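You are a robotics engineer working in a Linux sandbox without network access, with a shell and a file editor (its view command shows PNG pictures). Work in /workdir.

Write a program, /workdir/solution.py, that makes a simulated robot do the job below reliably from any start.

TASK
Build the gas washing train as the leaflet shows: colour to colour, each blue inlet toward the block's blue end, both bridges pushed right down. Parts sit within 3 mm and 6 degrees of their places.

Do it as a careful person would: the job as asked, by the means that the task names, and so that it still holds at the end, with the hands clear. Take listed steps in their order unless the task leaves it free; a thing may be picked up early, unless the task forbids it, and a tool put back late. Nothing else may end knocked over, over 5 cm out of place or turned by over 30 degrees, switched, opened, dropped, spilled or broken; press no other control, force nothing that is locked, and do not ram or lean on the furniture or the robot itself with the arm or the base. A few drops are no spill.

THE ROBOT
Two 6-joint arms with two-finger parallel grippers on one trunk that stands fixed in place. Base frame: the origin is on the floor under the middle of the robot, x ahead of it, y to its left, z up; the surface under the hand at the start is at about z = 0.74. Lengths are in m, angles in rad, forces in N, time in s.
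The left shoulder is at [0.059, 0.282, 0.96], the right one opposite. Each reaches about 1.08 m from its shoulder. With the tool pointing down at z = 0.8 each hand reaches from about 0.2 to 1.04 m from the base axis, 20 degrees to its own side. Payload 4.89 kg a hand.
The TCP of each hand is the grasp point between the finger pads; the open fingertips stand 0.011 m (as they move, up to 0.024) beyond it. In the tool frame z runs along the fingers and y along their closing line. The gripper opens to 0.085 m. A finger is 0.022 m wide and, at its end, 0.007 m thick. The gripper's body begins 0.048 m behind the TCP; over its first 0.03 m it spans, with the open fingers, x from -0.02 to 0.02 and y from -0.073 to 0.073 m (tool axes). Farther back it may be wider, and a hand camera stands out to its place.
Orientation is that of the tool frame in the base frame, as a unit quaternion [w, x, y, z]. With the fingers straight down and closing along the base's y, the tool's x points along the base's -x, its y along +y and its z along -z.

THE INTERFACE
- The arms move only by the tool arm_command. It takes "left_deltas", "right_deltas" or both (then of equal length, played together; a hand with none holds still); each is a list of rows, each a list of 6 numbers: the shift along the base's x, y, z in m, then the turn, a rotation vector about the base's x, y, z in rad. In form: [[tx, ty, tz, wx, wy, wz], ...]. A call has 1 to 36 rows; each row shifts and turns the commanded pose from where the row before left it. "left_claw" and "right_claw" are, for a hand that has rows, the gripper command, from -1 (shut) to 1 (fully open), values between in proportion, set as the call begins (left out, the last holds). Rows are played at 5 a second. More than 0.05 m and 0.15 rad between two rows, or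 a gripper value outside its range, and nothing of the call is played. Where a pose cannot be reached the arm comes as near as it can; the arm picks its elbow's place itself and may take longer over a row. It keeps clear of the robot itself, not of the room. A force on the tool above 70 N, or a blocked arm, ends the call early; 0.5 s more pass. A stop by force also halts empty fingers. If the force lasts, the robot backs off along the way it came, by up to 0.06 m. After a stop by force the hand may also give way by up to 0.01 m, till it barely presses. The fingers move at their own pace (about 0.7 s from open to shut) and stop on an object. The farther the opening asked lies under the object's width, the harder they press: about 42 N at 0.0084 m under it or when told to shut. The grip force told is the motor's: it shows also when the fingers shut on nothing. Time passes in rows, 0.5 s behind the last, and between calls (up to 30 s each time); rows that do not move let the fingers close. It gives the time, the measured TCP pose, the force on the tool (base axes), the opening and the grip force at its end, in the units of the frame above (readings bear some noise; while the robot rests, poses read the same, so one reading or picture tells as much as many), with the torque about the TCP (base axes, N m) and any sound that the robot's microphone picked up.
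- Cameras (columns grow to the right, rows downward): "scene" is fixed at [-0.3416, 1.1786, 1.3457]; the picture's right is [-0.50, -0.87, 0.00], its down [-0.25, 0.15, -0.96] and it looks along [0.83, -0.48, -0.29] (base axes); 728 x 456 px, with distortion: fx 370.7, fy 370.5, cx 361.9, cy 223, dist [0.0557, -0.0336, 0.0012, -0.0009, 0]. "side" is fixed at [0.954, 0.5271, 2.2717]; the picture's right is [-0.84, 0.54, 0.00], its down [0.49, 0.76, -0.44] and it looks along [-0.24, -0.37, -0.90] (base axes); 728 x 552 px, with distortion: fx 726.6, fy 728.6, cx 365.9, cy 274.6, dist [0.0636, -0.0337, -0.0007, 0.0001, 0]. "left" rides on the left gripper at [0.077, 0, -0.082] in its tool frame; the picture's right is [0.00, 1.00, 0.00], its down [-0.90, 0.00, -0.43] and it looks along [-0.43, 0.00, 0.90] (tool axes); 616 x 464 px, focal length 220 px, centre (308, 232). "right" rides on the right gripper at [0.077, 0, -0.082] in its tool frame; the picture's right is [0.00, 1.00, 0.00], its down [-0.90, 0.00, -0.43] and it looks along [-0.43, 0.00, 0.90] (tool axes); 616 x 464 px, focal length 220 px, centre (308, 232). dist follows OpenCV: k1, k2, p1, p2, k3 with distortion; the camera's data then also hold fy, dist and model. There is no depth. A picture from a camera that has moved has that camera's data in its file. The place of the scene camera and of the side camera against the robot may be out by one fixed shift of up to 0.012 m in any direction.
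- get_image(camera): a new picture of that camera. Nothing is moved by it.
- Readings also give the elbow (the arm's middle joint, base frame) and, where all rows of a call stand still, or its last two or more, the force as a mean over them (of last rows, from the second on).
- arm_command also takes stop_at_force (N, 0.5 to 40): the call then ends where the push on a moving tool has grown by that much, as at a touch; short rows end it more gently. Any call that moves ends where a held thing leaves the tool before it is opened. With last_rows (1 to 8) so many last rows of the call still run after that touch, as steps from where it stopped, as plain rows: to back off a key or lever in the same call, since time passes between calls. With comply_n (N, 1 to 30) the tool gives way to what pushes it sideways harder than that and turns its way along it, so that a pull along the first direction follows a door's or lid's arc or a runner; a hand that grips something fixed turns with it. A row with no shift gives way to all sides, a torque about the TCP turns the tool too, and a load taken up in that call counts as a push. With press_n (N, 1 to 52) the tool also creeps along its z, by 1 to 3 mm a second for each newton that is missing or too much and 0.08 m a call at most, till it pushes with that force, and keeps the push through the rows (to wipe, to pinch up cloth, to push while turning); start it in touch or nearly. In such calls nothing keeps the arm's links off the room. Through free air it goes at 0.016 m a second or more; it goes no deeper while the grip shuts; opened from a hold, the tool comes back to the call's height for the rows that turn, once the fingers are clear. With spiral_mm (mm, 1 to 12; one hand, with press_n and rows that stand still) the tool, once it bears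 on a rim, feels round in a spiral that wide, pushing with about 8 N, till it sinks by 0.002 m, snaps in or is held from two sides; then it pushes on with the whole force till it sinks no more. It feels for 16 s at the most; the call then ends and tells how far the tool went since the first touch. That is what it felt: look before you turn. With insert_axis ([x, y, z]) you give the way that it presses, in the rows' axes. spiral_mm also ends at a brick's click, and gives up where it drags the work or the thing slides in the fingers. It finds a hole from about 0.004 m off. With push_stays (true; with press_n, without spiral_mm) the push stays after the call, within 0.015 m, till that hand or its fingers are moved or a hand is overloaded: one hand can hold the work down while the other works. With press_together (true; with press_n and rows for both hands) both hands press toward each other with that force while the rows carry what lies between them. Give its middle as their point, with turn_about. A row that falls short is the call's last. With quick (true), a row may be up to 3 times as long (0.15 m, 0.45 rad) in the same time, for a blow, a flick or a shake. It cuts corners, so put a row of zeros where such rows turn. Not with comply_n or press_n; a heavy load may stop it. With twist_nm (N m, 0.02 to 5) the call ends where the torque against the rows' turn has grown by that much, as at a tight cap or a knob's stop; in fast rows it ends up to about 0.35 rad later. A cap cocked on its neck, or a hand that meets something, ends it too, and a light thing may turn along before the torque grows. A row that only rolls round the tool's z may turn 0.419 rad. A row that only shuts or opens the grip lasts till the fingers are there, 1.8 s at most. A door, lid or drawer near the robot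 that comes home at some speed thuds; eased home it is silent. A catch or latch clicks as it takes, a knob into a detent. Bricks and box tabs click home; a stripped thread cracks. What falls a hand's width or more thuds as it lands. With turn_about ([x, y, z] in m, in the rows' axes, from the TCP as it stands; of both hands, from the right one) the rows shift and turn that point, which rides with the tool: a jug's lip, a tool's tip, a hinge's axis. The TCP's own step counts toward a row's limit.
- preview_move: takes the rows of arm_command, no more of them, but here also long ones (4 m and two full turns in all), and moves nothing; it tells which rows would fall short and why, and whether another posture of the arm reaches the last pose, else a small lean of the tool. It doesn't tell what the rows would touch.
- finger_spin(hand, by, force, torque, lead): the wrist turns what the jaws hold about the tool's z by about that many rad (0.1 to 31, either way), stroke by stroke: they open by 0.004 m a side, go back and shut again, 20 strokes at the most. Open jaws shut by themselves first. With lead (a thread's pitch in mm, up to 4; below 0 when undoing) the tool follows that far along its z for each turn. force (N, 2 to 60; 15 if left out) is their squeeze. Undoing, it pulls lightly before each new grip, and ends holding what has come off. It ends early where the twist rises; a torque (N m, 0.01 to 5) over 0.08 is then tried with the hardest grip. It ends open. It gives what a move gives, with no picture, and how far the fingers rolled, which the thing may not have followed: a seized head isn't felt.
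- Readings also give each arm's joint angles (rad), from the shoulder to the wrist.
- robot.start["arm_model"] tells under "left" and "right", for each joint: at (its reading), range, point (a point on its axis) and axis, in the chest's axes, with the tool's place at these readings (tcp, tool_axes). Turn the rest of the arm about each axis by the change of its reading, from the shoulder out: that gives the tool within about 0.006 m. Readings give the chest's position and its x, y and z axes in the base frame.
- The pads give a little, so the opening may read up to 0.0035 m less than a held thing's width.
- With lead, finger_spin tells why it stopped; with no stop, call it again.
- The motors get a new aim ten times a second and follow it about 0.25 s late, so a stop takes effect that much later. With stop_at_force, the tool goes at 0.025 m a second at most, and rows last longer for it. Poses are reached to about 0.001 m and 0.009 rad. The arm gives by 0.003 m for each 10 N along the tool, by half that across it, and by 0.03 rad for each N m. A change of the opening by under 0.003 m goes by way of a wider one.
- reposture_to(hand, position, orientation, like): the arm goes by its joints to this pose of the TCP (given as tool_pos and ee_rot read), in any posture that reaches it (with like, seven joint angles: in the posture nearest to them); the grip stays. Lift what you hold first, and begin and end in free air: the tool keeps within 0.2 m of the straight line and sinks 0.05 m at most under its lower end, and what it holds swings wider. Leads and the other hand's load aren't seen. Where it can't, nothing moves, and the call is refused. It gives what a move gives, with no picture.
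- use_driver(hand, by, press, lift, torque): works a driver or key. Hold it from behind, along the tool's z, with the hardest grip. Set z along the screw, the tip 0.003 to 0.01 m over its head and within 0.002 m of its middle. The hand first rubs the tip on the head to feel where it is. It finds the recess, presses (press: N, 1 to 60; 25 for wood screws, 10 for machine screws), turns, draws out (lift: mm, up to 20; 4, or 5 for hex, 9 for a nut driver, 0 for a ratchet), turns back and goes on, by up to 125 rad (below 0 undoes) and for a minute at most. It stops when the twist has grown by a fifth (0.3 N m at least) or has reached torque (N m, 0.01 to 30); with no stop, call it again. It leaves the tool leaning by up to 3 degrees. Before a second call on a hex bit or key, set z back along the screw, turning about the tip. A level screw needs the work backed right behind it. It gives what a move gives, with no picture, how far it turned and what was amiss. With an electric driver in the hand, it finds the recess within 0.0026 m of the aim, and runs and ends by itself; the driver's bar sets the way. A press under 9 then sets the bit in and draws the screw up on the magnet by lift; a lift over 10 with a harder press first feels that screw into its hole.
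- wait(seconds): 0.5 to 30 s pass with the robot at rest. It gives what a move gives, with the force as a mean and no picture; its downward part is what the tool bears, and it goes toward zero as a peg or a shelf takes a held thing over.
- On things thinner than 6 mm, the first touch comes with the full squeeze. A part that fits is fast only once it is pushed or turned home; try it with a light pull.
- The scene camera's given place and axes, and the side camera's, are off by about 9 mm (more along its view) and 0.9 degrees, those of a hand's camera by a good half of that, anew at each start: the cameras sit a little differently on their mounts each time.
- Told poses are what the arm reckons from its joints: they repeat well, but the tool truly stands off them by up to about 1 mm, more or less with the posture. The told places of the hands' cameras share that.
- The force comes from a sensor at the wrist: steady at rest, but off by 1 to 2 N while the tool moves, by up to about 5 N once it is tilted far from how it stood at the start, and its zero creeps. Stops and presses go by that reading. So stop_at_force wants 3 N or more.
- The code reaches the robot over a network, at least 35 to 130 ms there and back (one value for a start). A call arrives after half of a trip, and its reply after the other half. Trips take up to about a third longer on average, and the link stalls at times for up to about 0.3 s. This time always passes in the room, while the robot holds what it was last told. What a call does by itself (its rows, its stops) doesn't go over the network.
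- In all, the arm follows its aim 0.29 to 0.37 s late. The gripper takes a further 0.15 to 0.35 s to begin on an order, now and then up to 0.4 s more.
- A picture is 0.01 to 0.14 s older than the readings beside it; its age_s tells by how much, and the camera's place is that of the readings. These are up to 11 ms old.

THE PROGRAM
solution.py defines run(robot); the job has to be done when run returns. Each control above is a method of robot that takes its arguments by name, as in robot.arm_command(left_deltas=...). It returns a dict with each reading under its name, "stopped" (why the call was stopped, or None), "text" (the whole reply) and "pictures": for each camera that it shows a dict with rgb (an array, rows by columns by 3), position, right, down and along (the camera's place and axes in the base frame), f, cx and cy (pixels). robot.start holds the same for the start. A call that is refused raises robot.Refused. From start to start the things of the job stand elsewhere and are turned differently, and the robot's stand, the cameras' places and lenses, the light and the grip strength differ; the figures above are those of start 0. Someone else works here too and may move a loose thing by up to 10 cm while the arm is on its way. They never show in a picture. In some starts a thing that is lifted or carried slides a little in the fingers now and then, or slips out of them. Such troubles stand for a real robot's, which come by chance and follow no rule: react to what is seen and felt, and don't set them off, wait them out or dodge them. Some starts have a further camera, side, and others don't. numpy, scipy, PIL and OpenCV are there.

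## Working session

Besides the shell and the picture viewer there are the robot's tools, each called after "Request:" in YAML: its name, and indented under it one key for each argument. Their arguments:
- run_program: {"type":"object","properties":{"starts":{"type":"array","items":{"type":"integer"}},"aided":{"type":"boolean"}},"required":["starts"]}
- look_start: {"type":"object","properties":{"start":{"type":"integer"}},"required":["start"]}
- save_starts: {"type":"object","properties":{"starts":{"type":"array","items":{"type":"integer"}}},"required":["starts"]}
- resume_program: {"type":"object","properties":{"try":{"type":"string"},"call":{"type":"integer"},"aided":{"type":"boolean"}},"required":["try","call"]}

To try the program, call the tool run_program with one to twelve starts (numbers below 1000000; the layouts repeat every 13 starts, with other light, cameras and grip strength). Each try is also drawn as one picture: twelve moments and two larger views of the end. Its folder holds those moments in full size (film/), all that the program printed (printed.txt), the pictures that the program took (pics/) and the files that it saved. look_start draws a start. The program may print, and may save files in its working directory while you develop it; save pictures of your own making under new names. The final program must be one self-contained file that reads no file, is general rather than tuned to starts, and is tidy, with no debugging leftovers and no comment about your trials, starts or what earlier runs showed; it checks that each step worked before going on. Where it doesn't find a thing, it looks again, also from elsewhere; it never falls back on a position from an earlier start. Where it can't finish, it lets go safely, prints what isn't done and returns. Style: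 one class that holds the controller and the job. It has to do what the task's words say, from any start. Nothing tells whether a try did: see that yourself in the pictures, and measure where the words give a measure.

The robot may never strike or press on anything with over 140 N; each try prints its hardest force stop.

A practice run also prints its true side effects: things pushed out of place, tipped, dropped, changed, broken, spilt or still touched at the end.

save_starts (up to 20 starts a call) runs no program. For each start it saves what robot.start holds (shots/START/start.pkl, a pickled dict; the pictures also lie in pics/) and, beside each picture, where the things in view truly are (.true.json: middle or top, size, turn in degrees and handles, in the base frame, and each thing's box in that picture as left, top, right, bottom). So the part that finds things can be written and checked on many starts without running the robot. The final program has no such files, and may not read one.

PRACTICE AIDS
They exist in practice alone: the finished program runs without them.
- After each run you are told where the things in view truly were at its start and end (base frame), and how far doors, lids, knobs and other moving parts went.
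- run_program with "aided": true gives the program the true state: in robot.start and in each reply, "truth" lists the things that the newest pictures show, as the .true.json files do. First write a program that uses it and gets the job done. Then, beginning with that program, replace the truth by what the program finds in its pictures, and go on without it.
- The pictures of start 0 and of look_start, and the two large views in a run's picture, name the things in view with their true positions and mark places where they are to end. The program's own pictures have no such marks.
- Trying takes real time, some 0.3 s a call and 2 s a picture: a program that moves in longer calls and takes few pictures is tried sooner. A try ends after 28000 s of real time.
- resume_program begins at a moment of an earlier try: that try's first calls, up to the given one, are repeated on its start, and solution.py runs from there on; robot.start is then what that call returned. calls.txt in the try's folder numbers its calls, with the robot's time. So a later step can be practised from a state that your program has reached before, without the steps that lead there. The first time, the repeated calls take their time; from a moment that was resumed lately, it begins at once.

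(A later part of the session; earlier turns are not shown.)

Request:
run_program:
  starts: [0,1,2,3,4,5,6,7]
  aided: true

```text
start 0: the program ran to its end; ended at 1269 s after 494 calls; force stops 0; side effects: none; picture: runs/019_start0/film.png
truly, at the start (base frame, m): bottle block middle [0.598, -0.12, 0.757], turned -46.0 degrees; red banded gas bottle middle [0.841, -0.289, 0.792], turned -5.0 degrees; red bottle head middle [0.666, 0.128, 0.769], turned 60.0 degrees; yellow banded gas bottle middle [0.452, -0.092, 0.792], turned -15.0 degrees; yellow bottle head middle [0.426, -0.04, 0.753], turned 71.0 degrees; green banded gas bottle middle [0.571, -0.224, 0.792], turned -12.0 degrees; green bottle head middle [0.608, 0.206, 0.754], turned -7.0 degrees; glass bridge middle [0.604, 0.088, 0.775], turned -139.0 degrees; glass bridge middle [0.659, 0.261, 0.747], turned -34.0 degrees; head rack middle [0.597, 0.09, 0.79], turned -42.0 degrees; right hotplate plug middle [0.628, 0.529, 0.786], turned -45.0 degrees
truly, at the end (base frame, m): bottle block middle [0.598, -0.12, 0.757], turned -46.0 degrees; red banded gas bottle middle [0.548, -0.067, 0.801], turned 144.0 degrees; red bottle head middle [0.666, 0.128, 0.769], turned 60.0 degrees; yellow banded gas bottle middle [0.6, -0.121, 0.801], turned 135.0 degrees; yellow bottle head middle [0.426, -0.04, 0.753], turned 71.0 degrees; green banded gas bottle middle [0.647, -0.183, 0.021], turned 133.0 degrees; green bottle head middle [0.608, 0.206, 0.754], turned -7.0 degrees; glass bridge middle [0.604, 0.088, 0.775], turned -139.0 degrees; glass bridge middle [0.659, 0.261, 0.747], turned -34.0 degrees
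Looking again: the red bottle has moved.
Looking again: test drop.
Looking again: the green bottle is not to be seen.
Looking again: the green bottle is not to be seen.
Looking again: the green bottle is not to be seen.
Looking again: the green bottle is not to be seen.
Looking again: the green bottle is not to be seen.
Looking again: the green bottle is not to be seen.
Looking again: the green bottle is not to be seen.
Looking again: the green bottle is not to be seen.
Not done: green bottle, red head, yellow head, green head, bridge, bridge not in place.
real time 2047 s, cpu 386 s

start 1: the program ran to its end; ended at 1301 s after 490 calls; force stops 0; side effects: none; picture: runs/019_start1/film.png
truly, at the start (base frame, m): bottle block middle [0.565, -0.203, 0.757], turned -37.0 degrees; red banded gas bottle middle [0.838, -0.357, 0.792], turned -111.0 degrees; red bottle head middle [0.65, -0.021, 0.757], turned -24.0 degrees; yellow banded gas bottle middle [0.468, -0.01, 0.792], turned 98.0 degrees; yellow bottle head middle [0.563, 0.056, 0.823], turned -45.0 degrees; green banded gas bottle middle [0.543, -0.033, 0.792], turned 136.0 degrees; green bottle head middle [0.707, 0.121, 0.763], turned 151.0 degrees; glass bridge middle [0.63, 0.012, 0.781], turned 45.0 degrees; glass bridge middle [0.686, 0.069, 0.781], turned 45.0 degrees; head rack middle [0.627, 0.071, 0.79], turned -45.0 degrees; right hotplate plug middle [0.663, 0.494, 0.786], turned -45.0 degrees; gas train leaflet middle [0.979, -0.043, 0.873], turned -89.0 degrees
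truly, at the end (base frame, m): bottle block middle [0.565, -0.203, 0.757], turned -37.0 degrees; red banded gas bottle middle [0.505, -0.158, 0.801], turned 46.0 degrees; red bottle head middle [0.505, -0.158, 0.857], turned -37.0 degrees; yellow banded gas bottle middle [0.567, -0.204, 0.801], turned -124.0 degrees; yellow bottle head middle [0.566, -0.204, 0.837], turned -37.0 degrees; green banded gas bottle middle [0.627, -0.25, 0.801], turned 113.0 degrees; green bottle head middle [0.627, -0.25, 0.837], turned -37.0 degrees; glass bridge middle [0.536, -0.181, 0.915], turned 144.0 degrees; glass bridge middle [0.597, -0.227, 0.915], turned -38.0 degrees
Looking again: test drop.
Looking again: test drop.
Looking again: there is no room to put the green head down.
Looking again: the block is not where it was seen.
Looking again: the bridge has moved.
Looking again: test drop.
The gas washing train is built.
real time 2220 s, cpu 234 s

start 2: the program ran to its end; ended at 1261 s after 476 calls; force stops 0; side effects: train bottle green broken; picture: runs/019_start2/film.png
truly, at the start (base frame, m): bottle block middle [0.651, -0.186, 0.757], turned -39.0 degrees; red banded gas bottle middle [0.627, -0.306, 0.792], turned 87.0 degrees; red bottle head middle [0.782, 0.149, 0.757], turned -131.0 degrees; yellow banded gas bottle middle [0.492, -0.027, 0.792], turned 62.0 degrees; yellow bottle head middle [0.557, 0.059, 0.823], turned -49.0 degrees; green banded gas bottle middle [0.462, -0.151, 0.792], turned -165.0 degrees; green bottle head middle [0.475, -0.103, 0.754], turned 96.0 degrees; glass bridge middle [0.621, 0.011, 0.781], turned 41.0 degrees; glass bridge middle [0.685, 0.09, 0.775], turned -154.0 degrees; head rack middle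 [0.622, 0.07, 0.79], turned -49.0 degrees; right hotplate plug middle [0.663, 0.494, 0.786], turned -45.0 degrees
truly, at the end (base frame, m): bottle block middle [0.651, -0.186, 0.757], turned -39.0 degrees; red banded gas bottle middle [0.594, -0.139, 0.801], turned 3.0 degrees; red bottle head middle [0.782, 0.149, 0.757], turned -131.0 degrees; yellow banded gas bottle middle [0.654, -0.188, 0.801], turned -52.0 degrees; yellow bottle head middle [0.557, 0.059, 0.823], turned -49.0 degrees; green banded gas bottle middle [11.634, -1.455, -60.0], turned -39.0 degrees; green bottle head middle [0.475, -0.103, 0.754], turned 96.0 degrees; glass bridge middle [0.621, 0.011, 0.781], turned 41.0 degrees; glass bridge middle [0.685, 0.09, 0.775], turned -154.0 degrees
Looking again: the red bottle has moved.
Looking again: the red bottle has left the fingers.
Looking again: test drop.
Looking again: the green bottle is not to be seen.
Looking again: the green bottle is not to be seen.
Looking again: the green bottle is not to be seen.
Looking again: the green bottle is not to be seen.
Looking again: the green bottle is not to be seen.
Looking again: the green bottle is not to be seen.
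Looking again: the green bottle is not to be seen.
Not done: green bottle, red head, yellow head, green head, bridge, bridge not in place.
real time 2078 s, cpu 392 s

start 3: the program ran to its end; ended at 1027 s after 380 calls; force stops 0; side effects: none; picture: runs/019_start3/film.png
truly, at the start (base frame, m): bottle block middle [0.582, -0.17, 0.757], turned 155.0 degrees; red banded gas bottle middle [0.796, -0.284, 0.792], turned -167.0 degrees; red bottle head middle [0.653, 0.126, 0.843], turned -45.0 degrees; yellow banded gas bottle middle [0.668, 0.218, 0.792], turned 31.0 degrees; yellow bottle head middle [0.466, 0.019, 0.755], turned -105.0 degrees; green banded gas bottle middle [0.441, -0.033, 0.792], turned -75.0 degrees; green bottle head middle [0.707, 0.205, 0.754], turned 3.0 degrees; glass bridge middle [0.629, 0.01, 0.775], turned 46.0 degrees; glass bridge middle [0.697, 0.059, 0.781], turned 45.0 degrees; right hotplate plug middle [0.663, 0.494, 0.786], turned -45.0 degrees; head rack middle [0.638, 0.062, 0.79], turned -45.0 degrees; red wash bottle cap middle [0.765, 0.737, 1.046], turned -87.0 degrees; ethanol wash bottle middle [0.762, 0.705, 0.99], turned -87.0 degrees; coil spring middle [0.702, 0.731, 0.915], turned -133.0 degrees
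truly, at the end (base frame, m): bottle block middle [0.582, -0.17, 0.757], turned 155.0 degrees; red banded gas bottle middle [0.65, -0.202, 0.801], turned -176.0 degrees; red bottle head middle [0.65, -0.202, 0.857], turned 155.0 degrees; yellow banded gas bottle middle [0.582, -0.169, 0.801], turned 21.0 degrees; yellow bottle head middle [0.583, -0.169, 0.837], turned 154.0 degrees; green banded gas bottle middle [0.513, -0.137, 0.801], turned -89.0 degrees; green bottle head middle [0.514, -0.137, 0.837], turned 154.0 degrees; glass bridge middle [0.548, -0.153, 0.915], turned -24.0 degrees; glass bridge middle [0.616, -0.185, 0.915], turned 153.0 degrees
Looking again: test drop.
Looking again: test drop.
Looking again: the yellow head has moved.
Looking again: test drop.
The gas washing train is built.
real time 1565 s, cpu 191 s

start 4: the program ran to its end; ended at 1295 s after 461 calls; force stops 0; side effects: none; picture: runs/019_start4/film.png
truly, at the start (base frame, m): bottle block middle [0.641, -0.14, 0.757], turned -46.0 degrees; red banded gas bottle middle [0.622, -0.315, 0.792], turned -5.0 degrees; red bottle head middle [0.672, 0.216, 0.756], turned 18.0 degrees; yellow banded gas bottle middle [0.471, -0.129, 0.792], turned -36.0 degrees; yellow bottle head middle [0.574, 0.047, 0.823], turned -45.0 degrees; green banded gas bottle middle [0.483, 0.039, 0.792], turned -43.0 degrees; green bottle head middle [0.613, 0.087, 0.823], turned -45.0 degrees; glass bridge middle [0.641, 0.003, 0.781], turned 45.0 degrees; glass bridge middle [0.66, 0.177, 0.763], turned -45.0 degrees; right hotplate plug middle [0.663, 0.494, 0.786], turned -45.0 degrees; head rack middle [0.638, 0.062, 0.79], turned -45.0 degrees
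truly, at the end (base frame, m): bottle block middle [0.641, -0.14, 0.757], turned -46.0 degrees; red banded gas bottle middle [0.589, -0.087, 0.801], turned 147.0 degrees; red bottle head middle [0.589, -0.087, 0.857], turned -46.0 degrees; yellow banded gas bottle middle [0.643, -0.142, 0.801], turned -157.0 degrees; yellow bottle head middle [0.643, -0.142, 0.837], turned -45.0 degrees; green banded gas bottle middle [0.696, -0.197, 0.801], turned -164.0 degrees; green bottle head middle [0.695, -0.196, 0.837], turned -46.0 degrees; glass bridge middle [0.616, -0.115, 0.915], turned -45.0 degrees; glass bridge middle [0.64, -0.048, 0.753], turned 148.0 degrees
Looking again: the red bottle has moved.
Looking again: test drop.
Looking again: the green bottle did not come free.
Looking again: the green bottle has slipped.
Looking again: test drop.
Looking again: test drop.
Looking again: the bridge cannot be gripped.
Looking again: the bridge cannot be gripped.
Looking again: the bridge cannot be gripped.
Looking again: the bridge cannot be gripped.
Not done: bridge not in place.
real time 2089 s, cpu 318 s

start 5: the program ran to its end; ended at 1246 s after 430 calls; force stops 0; side effects: none; picture: runs/019_start5/film.png
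truly, at the start (base frame, m): bottle block middle [0.338, -0.527, 0.757], turned 93.0 degrees; red banded gas bottle middle [0.27, -0.727, 0.792], turned 178.0 degrees; red bottle head middle [0.518, -0.596, 0.756], turned -120.0 degrees; yellow banded gas bottle middle [0.415, -0.316, 0.792], turned 170.0 degrees; yellow bottle head middle [0.72, -0.35, 0.754], turned -55.0 degrees; green banded gas bottle middle [0.31, -0.36, 0.792], turned -90.0 degrees; green bottle head middle [0.468, -0.329, 0.754], turned 128.0 degrees; glass bridge middle [0.505, -0.451, 0.781], turned 0.0 degrees; glass bridge middle [0.592, -0.424, 0.775], turned 14.0 degrees; gas train leaflet middle [0.675, -0.702, 0.873], turned -128.0 degrees; right hotplate plug middle [0.868, -0.12, 0.786], turned -90.0 degrees; head rack middle [0.545, -0.407, 0.79], turned -90.0 degrees
truly, at the end (base frame, m): bottle block middle [0.338, -0.527, 0.757], turned 93.0 degrees; red banded gas bottle middle [0.342, -0.601, 0.801], turned 106.0 degrees; red bottle head middle [0.342, -0.602, 0.857], turned 91.0 degrees; yellow banded gas bottle middle [0.338, -0.524, 0.801], turned 104.0 degrees; yellow bottle head middle [0.338, -0.525, 0.837], turned 93.0 degrees; green banded gas bottle middle [0.335, -0.449, 0.801], turned -38.0 degrees; green bottle head middle [0.335, -0.449, 0.837], turned 94.0 degrees; glass bridge middle [0.341, -0.563, 0.915], turned -87.0 degrees; glass bridge middle [0.506, -0.376, 0.759], turned 125.0 degrees; head rack middle [0.545, -0.407, 0.79], turned -90.0 degrees
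Looking again: the yellow bottle has moved.
Looking again: the green bottle has moved.
Looking again: test drop.
Looking again: test drop.
Looking again: test drop.
Looking again: the bridge cannot be gripped.
Looking again: the bridge cannot be gripped.
Looking again: the bridge cannot be gripped.
Looking again: the bridge cannot be gripped.
Looking again: the bridge cannot be gripped.
Not done: bridge not in place.
real time 1937 s, cpu 312 s

start 6: the program ran to its end; ended at 1307 s after 498 calls; force stops 0; side effects: train bottle yellow broken; picture: runs/019_start6/film.png
truly, at the start (base frame, m): bottle block middle [0.39, -0.567, 0.757], turned -93.0 degrees; red banded gas bottle middle [0.358, -0.783, 0.792], turned -103.0 degrees; red bottle head middle [0.782, -0.428, 0.756], turned -102.0 degrees; yellow banded gas bottle middle [0.302, -0.584, 0.792], turned 160.0 degrees; yellow bottle head middle [0.332, -0.458, 0.754], turned 177.0 degrees; green banded gas bottle middle [0.337, -0.33, 0.792], turned -158.0 degrees; green bottle head middle [0.67, -0.312, 0.754], turned -80.0 degrees; glass bridge middle [0.505, -0.451, 0.781], turned 0.0 degrees; glass bridge middle [0.543, -0.42, 0.775], turned -175.0 degrees; head rack middle [0.545, -0.408, 0.79], turned -90.0 degrees; right hotplate plug middle [0.868, -0.12, 0.786], turned -90.0 degrees
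truly, at the end (base frame, m): bottle block middle [0.39, -0.567, 0.757], turned -93.0 degrees; red banded gas bottle middle [0.394, -0.493, 0.801], turned -1.0 degrees; red bottle head middle [0.782, -0.428, 0.756], turned -102.0 degrees; yellow banded gas bottle middle [7.349, -7.248, -59.988], turned 160.0 degrees; yellow bottle head middle [0.332, -0.458, 0.754], turned 177.0 degrees; green banded gas bottle middle [0.337, -0.33, 0.792], turned -158.0 degrees; green bottle head middle [0.67, -0.312, 0.754], turned -80.0 degrees; glass bridge middle [0.505, -0.451, 0.781], turned 0.0 degrees; glass bridge middle [0.543, -0.42, 0.775], turned -175.0 degrees; head rack middle [0.545, -0.408, 0.79], turned -90.0 degrees
Looking again: test drop.
Looking again: the yellow bottle is not to be seen.
Looking again: the yellow bottle is not to be seen.
Looking again: the yellow bottle is not to be seen.
Looking again: the yellow bottle is not to be seen.
Looking again: the yellow bottle is not to be seen.
Looking again: the yellow bottle is not to be seen.
Looking again: the yellow bottle is not to be seen.
Looking again: the yellow bottle is not to be seen.
Looking again: the yellow bottle is not to be seen.
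Not done: yellow bottle, green bottle, red head, yellow head, green head, bridge, bridge not in place.
real time 2039 s, cpu 392 s

start 7: the program ran to its end; ended at 1169 s after 430 calls; force stops 0; side effects: none; picture: runs/019_start7/film.png
truly, at the start (base frame, m): bottle block middle [0.419, -0.572, 0.757], turned 85.0 degrees; red banded gas bottle middle [0.475, -0.766, 0.792], turned 55.0 degrees; red bottle head middle [0.651, -0.422, 0.843], turned -90.0 degrees; yellow banded gas bottle middle [0.418, -0.395, 0.792], turned 84.0 degrees; yellow bottle head middle [0.758, -0.503, 0.755], turned -167.0 degrees; green banded gas bottle middle [0.328, -0.39, 0.792], turned 101.0 degrees; green bottle head middle [0.595, -0.422, 0.823], turned -90.0 degrees; glass bridge middle [0.523, -0.481, 0.775], turned -29.0 degrees; glass bridge middle [0.66, -0.494, 0.775], turned 26.0 degrees; head rack middle [0.595, -0.457, 0.79], turned -90.0 degrees
truly, at the end (base frame, m): bottle block middle [0.419, -0.572, 0.757], turned 85.0 degrees; red banded gas bottle middle [0.412, -0.646, 0.801], turned -15.0 degrees; red bottle head middle [0.413, -0.647, 0.857], turned 84.0 degrees; yellow banded gas bottle middle [0.42, -0.57, 0.801], turned 3.0 degrees; yellow bottle head middle [0.419, -0.57, 0.837], turned 85.0 degrees; green banded gas bottle middle [0.427, -0.495, 0.801], turned -170.0 degrees; green bottle head middle [0.427, -0.495, 0.837], turned 85.0 degrees; glass bridge middle [0.599, -0.403, 0.758], turned 109.0 degrees; glass bridge middle [0.416, -0.608, 0.915], turned 86.0 degrees; head rack middle [0.595, -0.457, 0.79], turned -90.0 degrees
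Looking again: the yellow bottle has moved.
Looking again: the green bottle has slipped.
Looking again: test drop.
Looking again: test drop.
Looking again: test drop.
Looking again: the bridge cannot be gripped.
Looking again: the bridge cannot be gripped.
Looking again: the bridge cannot be gripped.
Looking again: the bridge cannot be gripped.
Looking again: the bridge cannot be gripped.
Not done: bridge not in place.
real time 1796 s, cpu 307 s
```

```bash
cd /workdir && cat dev/main.py | sed -n 1,480p
```

```text
from scipy.spatial import ConvexHull
from space import *

HANDS = ("left", "right")


class GasTrain:
    """The controller and the job. A step that fails raises RuntimeError; the job then looks again and goes on."""

    def __init__(self, robot):
        self.robot, self.reading = robot, robot.start
        chest = np.array(robot.start["chest position"])
        self.arms = {hand: arm_of(robot.start["arm_model"][hand], chest) for hand in HANDS}
        self.trims = {hand: np.eye(4) for hand in HANDS}
        self.gains = {hand: [] for hand in HANDS}
        self.calibrated = set()
        self.hand = "right"
        self.table = TABLE
        self.held = None
        self.views = [self.view_of(hand, robot.start["pictures"][hand]) for hand in HANDS]
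        self.room_points = [point for hand in HANDS for point in
                            (self.shoulder(hand), self.tool(hand)[:3, 3], self.parked(hand)[:3, 3])]
        self.block, self.rack, self.leaflet = block_model(), rack_model(), leaflet_model()
        self.bottles = [bottle_model(colour) for colour in COLOURS]
        self.heads = [head_model(colour) for colour in COLOURS]
        self.bridges = [bridge_model(), bridge_model()]
        self.loose = self.bottles + self.heads + self.bridges
        for part in self.loose:
            part.handles, part.failed, part.adjusted, part.checked, part.lost = handles_of(part), [], 0, False, False
        self.barred = {hand: np.zeros((0, 6)) for hand in HANDS}
        self.table_points, self.doubts, self.sides = [], [], np.zeros((0, 3))
        self.chance = np.random.default_rng(0)

    def note(self, *words):
        pass

    # Readings and pictures

    def tool(self, hand=None):
        hand = hand or self.hand
        w, x, y, z = self.reading[f"{hand}_ee_rot"]
        return frame(Rotation.from_quat([x, y, z, w]).as_matrix(), self.reading[f"{hand}_tool_pos"])

    def shoulder(self, hand=None):
        arm = self.arms[hand or self.hand]
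        return arm.base * arm.mirror

    def width(self, hand=None):
        return float(np.clip(self.reading[f"{hand or self.hand}_width"], 0, OPEN))

    def view_of(self, hand, picture):
        self.gains[hand].append(white_gains(picture["rgb"]))
        view = new_view(picture, self.trims[hand], np.median(self.gains[hand][:10], axis=0))
        fingers = placed(self.tool(hand)[None], np.vstack([finger_spheres(self.width(hand)), PALM]))[0]
        mask_out(view, fingers, 1 * MM if hand in self.calibrated else 7 * MM)
        return view

    def picture(self):
        view = self.view_of(self.hand, self.robot.get_image(camera=self.hand)["pictures"][self.hand])
        view.tool = view.told @ invert(CAMERA_MOUNT)
        if self.held:
            self.held.part.pose = view.tool @ self.held.grip
        self.views = self.views[-15:] + [view]
        return view

    def known(self, *but):
        parts = [self.block, self.rack, self.leaflet] + self.loose
        return [part for part in parts if part.pose is not None and not any(part is other for other in but)]

    def holds(self, part):
        return self.held is not None and self.held.part is part

    # Room to move

    def parked(self, hand):
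        return frame(tool_down(0), self.shoulder(hand) + (0.3, 0, 0.2))

    def in_room(self, skeleton, spheres):
        """Which postures keep near the things and the robot, and off what may stand beside the table.

        A side of the table that faces away from the robot counts as a wall. Where the table runs on out of sight,
        the arm goes no farther along beside it than the things stand."""
        things = np.array(self.table_points + [part.pose[:3, 3] for part in self.known()]).reshape(-1, 3)
        hull = ConvexHull(np.vstack([self.room_points, things])[:, :2]).equations
        good = np.all(beyond(skeleton[:, [3, 5]], hull).max(2) < (0.2, 0.1), axis=1)
        outside = beyond(spheres, self.sides) + spheres[..., 3:] > -4 * MM
        walls = np.all(beyond(np.array([self.shoulder(hand) for hand in HANDS]), self.sides) < 0, axis=0)
        good &= ~outside[..., walls].any((1, 2))
        if len(self.sides) == 3:
            onward = -self.sides[:, :2].sum(0)
            too_far = spheres[..., :2] @ onward + spheres[..., 3] > (things[:, :2] @ onward).max() + 0.07
            good &= ~np.any(too_far & outside.any(2), axis=1)
        return good

    def free(self, poses, hand=None):
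        """Which tool poses the arm can take, clear of the robot itself and above the known part of the room."""
        hand = hand or self.hand
        arm, other = self.arms[hand], HANDS[hand == "left"]
        joints = joints_for(arm, poses)
        good = np.all((joints > arm.limits[:, 0] + 0.04) & (joints < arm.limits[:, 1] - 0.04), axis=1)
        good &= (joints[:, 2] > 0.25) & (joints[:, 4] > 0.27) & (joints[:, 4] < 2.53)
        good &= np.abs(joints[:, None] - self.barred[hand]).max(2).min(1, initial=1) > 0.1
        good &= (np.hypot(*(poses[:, :2, 3] - self.shoulder(hand)[:2]).T) > 0.2) | (poses[:, 2, 3] < arm.base[2] + 0.02)
        poses, skeleton = poses[good], arm_shape(arm, joints[good])[1]
        links, body, fingers = link_spheres(skeleton), placed(poses, GRIPPER_BODY), placed(poses, FINGER_SPAN)
        column = np.array([[np.r_[self.shoulder(hand) - Z * drop, 0.075] for drop in (0, 0.06, 0.12, 0.18)]])
        waiting = (self.tool(other) if hand == self.hand else self.parked(other))[None]
        neighbour = np.hstack([link_spheres(arm_shape(self.arms[other], joints_for(self.arms[other], waiting))[1]),
                               placed(waiting, np.vstack([GRIPPER_BODY, FINGER_SPAN]))])
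        own = np.min([gaps_between(np.hstack([body, fingers, links[:, 15:]]), links[:, :8]) - 0.04,
                      gaps_between(np.hstack([body, fingers]), column) - 0.04,
                      gaps_between(body[:, 5:], links[:, 8:16]) - 0.015,
                      gaps_between(np.hstack([body[:, 4:], fingers, links[:, 10:]]), neighbour[:, 10:]) - 0.03], axis=0)
        at_trunk = (np.hypot(*skeleton[:, 4, :2].T) < 0.25) & (skeleton[:, 4, 2] < arm.base[2] - 0.08)
        good[good] = (own > 0) & ~at_trunk & self.in_room(skeleton, np.hstack([links[:, 8:], body, fingers]))
        return good

    def gaps(self, poses, obstacles, width, hand=None):
        """The least gap between the arm, with its gripper, and the obstacles or the table at each pose."""
        arm = self.arms[hand or self.hand]
        links = link_spheres(arm_shape(arm, joints_for(arm, poses))[1])
        return clearance(np.hstack([placed(poses, gripper_spheres(width)), links[:, 8:]]), obstacles, self.table)

    def route(self, start, goal, width, load=None, hand=None):
        """The lowest way from one tool pose to another that clears everything, or None."""
        hand = hand or self.hand
        arm = self.arms[hand]
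        obstacles = obstacles_of(self.known(load.part if load else None))
        carried = np.vstack([FINGER_SPAN, GRIPPER_BODY] + (list(placed(load.grip[None], load.part.skin[::5])) if load else []))

        def raised(pose, height, inward):
            toward = unit((arm.base * arm.mirror - pose[:3, 3]) * (1, 1, 0))
            return shift(Z * max(height - pose[2, 3], 0) + toward * inward) @ pose

        low, headroom = min(start[2, 3], goal[2, 3]), CARRY_HEIGHT if load else TRAVEL_HEIGHT
        ways = itertools.product((0.025, 0.05, 0.075, 0.1, 0.125, 0.16, 0.21, 0.28, 0.36), (0, 0.05, 0.12, -0.08))
        for rise, inward in [(0, 0)] + sorted(ways, key=lambda way: way[0] + abs(way[1]) * (2 if load else 0.5)):
            stops = [start, raised(start, low + rise, inward), raised(goal, low + rise, inward), goal]
            joints = joints_for(arm, np.array(stops if rise else [start, goal]))
            if not np.isfinite(joints).all():
                continue
            legs = [sweep(arm, a, b, 0.012) for a, b in zip(joints, joints[1:])]
            poses = np.vstack(legs)
            run = np.r_[0, np.cumsum(np.linalg.norm(step_between(poses[:-1], poses[1:]) * STEP_SCALE, axis=1))]
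            bottoms = placed(poses, carried) @ (0, 0, 1, -1) - self.table
            aside = np.min([np.hypot(*(poses - end)[:, :2, 3].T) for end in (start, goal)], axis=0)
            if np.any(bottoms.min(1) < np.minimum(aside - 0.04, headroom)) or not self.free(poses, hand)[run > 0.03].all():
                continue
            gaps = self.gaps(poses, obstacles, width, hand)
            if load:
                gaps = np.minimum(gaps, clearance(placed(poses @ load.grip, load.part.skin), obstacles, self.table))
            if rise:
                run = np.clip(run, run[len(legs[0]) * 2 // 3], run[-len(legs[2]) * 2 // 3]) + 0.3 * run
            wanted = np.minimum(gaps[0] + 0.08 * (run - run[0]), gaps[-1] + 0.08 * (run[-1] - run))
            wanted = np.minimum(wanted - 2 * MM, 0.02)
            if np.all(gaps >= wanted):
                stride = 0.025 if load else 0.036
                legs = [sweep(arm, a, b, stride) for a, b in zip(joints, joints[1:]) if np.abs(a - b).max() > 1e-6]
                return np.vstack([start[None]] + legs)
        return None

    # Moves

    def follow(self, poses, width=None, **options):
        """Plays the steps between the poses; tells whether the move ran to its end."""
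        rows = step_between(poses[:-1], poses[1:]).tolist() + [[0.0] * 6]
        if width is not None:
            options[f"{self.hand}_claw"] = float(np.clip(2 * width / OPEN - 1, -1, 1))
        for first in range(0, len(rows), 36):
            self.reading = self.robot.arm_command(**{f"{self.hand}_deltas": rows[first:first + 36]}, **options)
            if self.reading["stopped"]:
                return False
        return True

    def travel(self, goal, width=None):
        poses = self.route(self.tool(), goal, max(self.width(), width or 0), self.held)
        if poses is None:
            raise RuntimeError("no free way for the arm")
        stopped = not self.follow(poses, width)
        misses = np.linalg.norm(step_between(self.tool(), poses) * STEP_SCALE, axis=1)
        if stopped and self.held and self.width() < self.held.width - 4 * MM:
            raise RuntimeError(f"the {self.held.part.name} has left the fingers")
        if stopped or misses[-1] > 0.008:
            self.barred[self.hand] = np.vstack([self.barred[self.hand], joints_for(self.arms[self.hand], goal)])
            back = poses[np.argmin(misses)::-1][:4]
            self.follow(np.vstack([straight(self.tool(), back[0], 0.03), back[1:]]))
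            raise RuntimeError("the arm did not arrive")

    def park(self):
        self.travel(self.parked(self.hand))

    def use(self, hand):
        """Makes this the working hand; the other one waits beside its shoulder."""
        if hand != self.hand:
            self.park()
            self.hand = hand
        if hand not in self.calibrated:
            self.calibrate()

    # Looking

    def viewpoint(self, target, rotation, distance):
        camera = rotation @ CAMERA_MOUNT[:3, :3]
        return frame(camera, target - camera[:, 2] * distance) @ invert(CAMERA_MOUNT)

    def circle(self, target, pitches):
        """Pictures of a place from several sides, from above everything that may stand on the table."""
        views = []
        outward = (target - self.shoulder()) * (1, 1, 0)
        target = target - outward + unit(outward) * np.clip(np.linalg.norm(outward), 0.36, 0.72)
        yaws = np.arctan2(outward[1], outward[0]) + np.linspace(-2.2, 2.2, len(pitches))
        joints = joints_for(self.arms[self.hand], self.tool())
        poses = []
        for yaw, pitch in zip(yaws, pitches):
            options = np.array([self.viewpoint(target, tool_down(yaw, pitch + extra), 0.3) for extra in (0, 0.15, -0.15, 0.3)])
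            along = options[:, :3, :3] @ CAMERA_MOUNT[:3, 2]
            options[:, :3, 3] += along * ((self.table + SURVEY_HEIGHT - options[:, 2, 3]) / along[:, 2])[:, None]
            poses += list(options[self.free(options)][:1])
        rolls = joints_for(self.arms[self.hand], np.array(poses).reshape(-1, 4, 4))[:, 5]
        if len(poses) and abs(rolls[-1] - joints[5]) < abs(rolls[0] - joints[5]):
            poses.reverse()
        for pose in poses:
            if self.route(self.tool(), pose, self.width() if self.held else OPEN, self.held) is None:
                continue
            self.travel(pose, None if self.held else OPEN)
            views.append(self.picture())
            if self.held:
                mask_out(views[-1], placed(self.held.part.pose[None], self.held.part.skin)[0], 5 * MM)
        return views

    def close_ups(self, part, count=2):
        """Pictures of a part from nearby, from different sides."""
        target, arm = apply(part.pose, part.anchor), self.arms[self.hand]
        options = itertools.product(np.radians(np.arange(0, 360, 20)), (-0.15, 0.1, 0.35), (0.19, 0.235, 0.29))
        poses = np.array([self.viewpoint(target, tool_down(yaw, pitch), distance) for yaw, pitch, distance in options])
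        poses = poses[self.free(poses) & (poses[:, 2, 3] > self.table + 0.145)]
        poses = poses[self.gaps(poses, obstacles_of(self.known()), self.width()) > 0.025]
        eyes = (poses @ CAMERA_MOUNT)[:, :3, 3]
        spots = apply(part.pose, np.vstack([sign.points for sign in part.signs if sign.weight > 0]))
        spots[:, 2] += 3 * MM
        costs = np.array([3 * hidden(eye, spots, self.known(part)).mean() + 6 * np.linalg.norm(eye - target)
                          for eye in eyes])
        sights = unit(eyes - target)
        costs += 2 * ramp(np.abs(sights @ part.pose[:3, 2]), 0.8, 1)
        costs += 1.5 * ramp(np.abs(sights @ part.pose[:3, 1]), 0.35, 0) * (part.kind == "bridge")
        views = []
        while len(views) < count and np.isfinite(costs).any():
            index = np.argmin(costs + 0.25 * np.abs(joints_for(arm, poses) - joints_for(arm, self.tool())).max(1))
            costs[index] = np.inf
            if self.route(self.tool(), poses[index], self.width()) is not None:
                self.travel(poses[index])
                views.append(self.picture())
                costs += 3 * ramp(sights @ sights[index], 0.7, 0.95)
        return views

    def find_standing(self, part, views, near, reach, slack=None):
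        """Searches the views for the block, the rack or the leaflet; tells whether it is there."""
        trials = [moved(part, guess, slack) for guess in
                  standing_guesses(part, views, np.maximum(near - reach, (0.1, -np.inf, 0)), near + reach)]
        for trial in trials:
            trial.pose[2, 3] = self.table
            refine([trial], views, self.known(part), (7, 4, 2, 1.5))
        best = max(trials, key=lambda trial: trial.support * (trial.samples > 100), default=None)
        self.note("standing", best)
        if best is None or best.samples <= 100 or best.support < part.needs:
            return False
        part.pose = upright(np.r_[best.pose[:2, 3], self.table], yaw_of(best.pose))
        return True

    def fitted(self, part, guess, views, reaches=(4, 2.5, 1.5, 1.5)):
        """The part's pose that suits the views best near a guess, with .support 0 if it cannot lie there."""
        others = self.known(part)
        trial = moved(part, guess, np.r_[ANY_POSE[:5], FREE * (part.kind != "bottle")])
        if tilt_of(guess) < 0.06 and (part.kind == "bottle" or any(near_pose(guess, seat) for seat in self.seats(part))):
            trial = moved(part, upright(guess[:3, 3], yaw_of(guess)), part.settled)
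        refine([trial], views, others, reaches)
        if part.kind != "head" and tilt_of(trial.pose) > 0.9:
            flipped = moved(trial, trial.pose @ frame(turn(X * np.pi), 2 * part.anchor * Z))
            refine([flipped], views, others, reaches[1:])
            for option in (trial, flipped) if part.kind == "bridge" else ():
                bow = placed(option.pose[None], np.pad(part.solids[4].skin, ((0, 0), (0, 1))))
                option.support -= 0.2 * ramp(clearance(bow, obstacles_of(others), self.table)[0], 2 * MM, 10 * MM)
            trial = max(trial, flipped, key=lambda option: option.support)
        sunk = clearance(placed(trial.pose[None], part.skin), [], self.table)[0] < -4 * MM
        off_table = np.any(beyond(apply(trial.pose, part.anchor), self.sides) > 0.03)
        if sunk or off_table or trial.samples < 20 or tilt_of(trial.pose) > 2.2:
            trial.support = 0.0
        return trial

    def find_loose(self, parts, views, near, reach):
        """Searches the views round a place for these parts; those that are not there lose their pose."""
        earlier = [part.pose for part in parts]
        for part in parts:
            part.pose = None
        volume = tone_volume(views, self.known(), np.r_[near[:2] - reach, self.table + 2 * MM],
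                             np.r_[near[:2] + reach, self.table + 0.175])
        for part, before in zip(parts, earlier):
            guesses = [pose for pose in [before] + self.seats(part) if pose is not None]
            if part.kind == "bottle":
                guesses += upright_guesses(part, volume, self.table, 2)
            elif part.kind == "head":
                guesses += upright_guesses(part, volume, self.table + 0.1, 1)
                guesses += upright_guesses(part, volume, self.table + (SOCKET_FLOOR + BOTTLE_TOP) * MM, 1)
            guesses += tumbled_guesses(part, volume, self.table, 6 if part.kind == "head" else 12)
            trials = [self.fitted(part, guess, views) for guess in guesses]
            trials = [trial for trial in trials if trial.support > part.needs and self.apart(trial, self.known())]
            if part.kind == "bridge" and all(bridge.pose is None for bridge in self.bridges):
                trials = [trial for trial in trials if any(self.apart(trial, [other]) for other in trials)] or trials
            best = max(trials, key=lambda trial: trial.support * min(trial.samples / 150, 1) ** 0.3, default=None)
            part.pose, part.checked, part.lost = best and best.pose, False, False
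            self.note("found", best or part)

    def apart(self, part, others):
        """Whether none of the part's coloured pieces lies inside an opaque piece of another thing."""
        spots = apply(part.pose, [body.centre for body in part.solids if body.tone == part.tone] or [part.anchor])
        thin = [body for other in others for body in other.solids if body.clear or body.radius < 12 * MM]
        return clearance(np.pad(spots, ((0, 0), (0, 1)))[None], obstacles_of(others, thin))[0] > 3 * MM

    def bundle(self, views, parts):
        """Fits the camera's mount and the poses of these things to the views, all together."""
        parts = [part for part in parts if part.pose is not None and not self.holds(part)]
        trials = [moved(part, part.pose, (5 * MM,) * 3 + (0.05,) * 3) for part in parts]
        for trial in trials:
            if trial.kind in ("block", "rack", "bottle") and tilt_of(trial.pose) < 0.02:
                trial.slack = np.array([FREE, FREE, 0.3 * MM * (trial.kind != "block"), 0, 0, FREE * (trial.kind != "bottle")])
        refine(trials, views, self.known(*parts), (4, 3, 2, 1.5, 1.5), self.trims[self.hand])
        for part, trial in zip(parts, trials):
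            if trial.support > part.needs:
                part.pose = trial.pose
        self.note("bundled", step_between(np.eye(4), self.trims[self.hand]) * 1000, [round(float(t.support), 2) for t in trials])

    def calibrate(self):
        """Finds how the camera really sits on the hand, from the block seen from several sides."""
        middle = self.block.pose[:3, 3] + Z * BLOCK_TOP * MM
        views = self.circle(middle, (0.2, -0.15, 0.2, -0.15, 0.2))
        views += self.circle(middle + unit((self.shoulder() - middle) * (1, 1, 0)) * 0.18, (0, 0.1, 0))
        trial, trim = moved(self.block, self.block.pose, (FREE, FREE, FREE, 0, 0, FREE)), self.trims[self.hand]
        refine([trial], views, self.known(self.block), (12, 8, 5, 3, 2, 1.5), trim)
        if abs(trial.pose[2, 3] - self.table) < 8 * MM:
            trial.pose[2, 3], trial.slack[2] = self.table, 0
        refine([trial], views, self.known(self.block), (4, 2, 1.5, 1.5), trim)
        self.note("calibrated", trial, step_between(np.eye(4), trim) * 1000, len(views))
        if trial.support < 0.75 or len(views) < 3:
            trim[:] = np.eye(4)
            raise RuntimeError("the block is not where it was seen")
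        self.block.pose, self.table = trial.pose, trial.pose[2, 3]
        self.calibrated.add(self.hand)
        self.bundle(views, self.known(self.leaflet))

    def find_block(self):
        """Looks for the block with both hands, if need be turning them and moving them to other places."""
        rough = (FREE, FREE, 0.01, 0.02, 0.02, FREE)
        for yaw in (None, 0.0, -1.2, 1.2, -2.4, 2.4):
            for hand in HANDS[::-1]:
                self.hand = hand
                pose = frame(tool_down(yaw or 0), np.r_[self.tool()[:2, 3], self.table + SURVEY_HEIGHT + 0.06])
                if yaw is not None and self.route(self.tool(), pose, OPEN) is not None:
                    self.travel(pose)
                view = self.picture()
                if self.find_standing(self.block, [view], view.told[:3, 3], 0.75, rough):
                    return
        raise RuntimeError("the block is not to be seen")

    def survey(self):
        """Finds everything afresh, from above the block and the rack and, if parts are missing, from elsewhere."""
        self.views, before = [], self.block.pose
        train = [part for part in self.loose if self.entered(part) and not self.holds(part)]
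        if self.hand in self.calibrated:
            self.circle(self.block.pose[:3, 3], (0.1, 0, 0.1, 0))
        if not self.views or not self.find_standing(self.block, self.views, self.block.pose[:3, 3], 0.3):
            self.calibrated.clear()
            self.find_block()
            self.views = []
            hand = min(HANDS, key=lambda hand: np.linalg.norm(self.shoulder(hand) - self.block.pose[:3, 3]))
            self.hand = HANDS[hand == "left"]
            self.use(hand)
        for part in train:
            part.pose = self.block.pose @ invert(before) @ part.pose
        middle = self.block.pose[:3, 3]
        found = self.find_standing(self.rack, self.views, middle, 0.6)
        if len(self.sides) < 3:
            self.sides = table_sides(self.views, np.array([part.pose[:3, 3] for part in self.known()]), self.table)
            self.note("sides", self.sides.ravel() * 1000)
        if found:
            self.circle(self.rack.pose[:3, 3] + Z * 0.03, (0, 0, 0, 0))
            self.find_standing(self.rack, self.views, self.rack.pose[:3, 3], 0.15)
            middle = (middle + self.rack.pose[:3, 3]) / 2
        self.find_standing(self.leaflet, self.views, middle, 0.8)
        self.bundle(self.views, [self.block, self.rack])
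        sought = [part for part in self.loose if not self.holds(part) and (part.lost or not self.entered(part))]
        last_seen = [part.pose for part in sought]
        self.find_loose(sought, self.views, middle, 0.55)
        self.bundle(self.views, self.known(self.leaflet))
        places = [pose[:3, 3] for part, pose in zip(sought, last_seen) if part.pose is None and pose is not None]
        for place in places + list(middle + ring(4) * 0.2):
            missing = [part for part in self.loose if part.pose is None]
            if missing:
                views = self.circle(np.r_[place[:2], self.table], (0.1, 0, 0.1, 0))
                self.find_loose(missing, views or self.views, place, 0.35)
        self.table_points += [part.pose[:3, 3] for part in self.known()]

    def doubt(self, part, view):
        """Gives up the step for a thing that is not seen in its place, unless a fresh look has just confirmed it."""
        sighting = np.r_[part.pose[:3, 3] / (3 * MM), view.told[:3, 3] / 0.03]
        if all(np.abs(sighting - earlier).max() > 1 for earlier in self.doubts):
            self.doubts.append(sighting)
            raise RuntimeError(f"the {part.name} has moved")

    def align(self, views):
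        """Measures the block anew in these views, and moves what stands in it along."""
        block = self.block
        trial = moved(block, block.pose, (0.5 * MM, 0.5 * MM, 0.1 * MM, 0, 0, 0.004))
        refine([trial], views, self.known(block), (3, 2, 1.5))
        self.note("   block", trial)
        if trial.samples > 50 and trial.support < 0.35:
            self.doubt(block, views[-1])
        change = trial.pose @ invert(block.pose)
        for part in [block] + [part for part in self.loose if self.entered(part) and not self.holds(part)]:
            part.pose = change @ part.pose

    def confirm(self, views, near, *but):
        """Makes sure that the things round a place are still where they were."""
        for part in self.known(self.leaflet, *but):
            if np.linalg.norm(part.pose[:3, 3] - near) < 0.2 and not self.entered(part):
                trial = moved(part, part.pose, (2 * MM,) * 3 + (0.02,) * 3)
                refine([trial], views, self.known(part), (3, 2, 1.5))
                if trial.samples > (14 if part.kind == "bottle" else 50) and trial.support < 0.25:
                    self.note("moved", trial)
                    self.doubt(part, views[-1])

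    def measure(self, part, views):
        """Finds a part at or near the place where it should be."""
        before = part.pose
        best = self.fitted(part, before, views, (7, 4, 2.5, 1.5, 1.5))
        self.note("measure", best)
        if best.support > part.needs + 0.1:
            part.pose = best.pose
        else:
            self.find_loose([part], views, apply(before, part.anchor), 0.14)
        if part.pose is None:
            part.pose, part.lost = before, True
            raise RuntimeError(f"the {part.name} is not where it was")
        part.checked = True

    def inspect(self, part):
        """Measures a part from close by, and checks its neighbours."""
        if part.pose is None:
            raise RuntimeError(f"the {part.name} is not to be seen")
        views = self.close_ups(part, 1 if part.kind == "bottle" and tilt_of(part.pose) < 0.05 else 2)
        if self.entered(part):
            self.align(views)
        self.measure(part, views)
        self.confirm(views, part.pose[:3, 3], part)

    # Where the parts belong

    def pairs(self):
        """The neighbouring heads that are on their bottles."""
        return [pair for pair in zip(self.heads, self.heads[1:]) if all(map(self.entered, pair))]

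    def seats(self, part):
        """The poses in which a part is in its place; a bridge has one for each pair of heads."""
        if part.kind == "bridge":
            return [span(first.pose[:3, 3], second.pose[:3, 3], BRIDGE_SEAT * MM) for first, second in self.pairs()]
        height = SOCKET_FLOOR + BOTTLE_TOP * (part.kind == "head")
        return [self.block.pose @ shift(np.array([(COLOURS.index(part.colour) - 1) * PITCH, 0, height]) * MM)]

    def seat(self, part):
        """The place that a part is in or, failing that, the first one that is vacant."""
        seats = self.seats(part)
        if part.kind == "bridge":
            other = self.bridges[part is self.bridges[0]]
            seats = [seat for seat in seats if not near_pose(other.pose, seat)]
        return min(seats, key=lambda seat: not near_pose(part.pose, seat), default=None)

    def entered(self, part):
        return hasattr(part, "entries") and part.pose is not None and near_pose(part.pose, self.seat(part))

    def hosts(self, part):
        """The loose parts that a part goes into or onto."""
```

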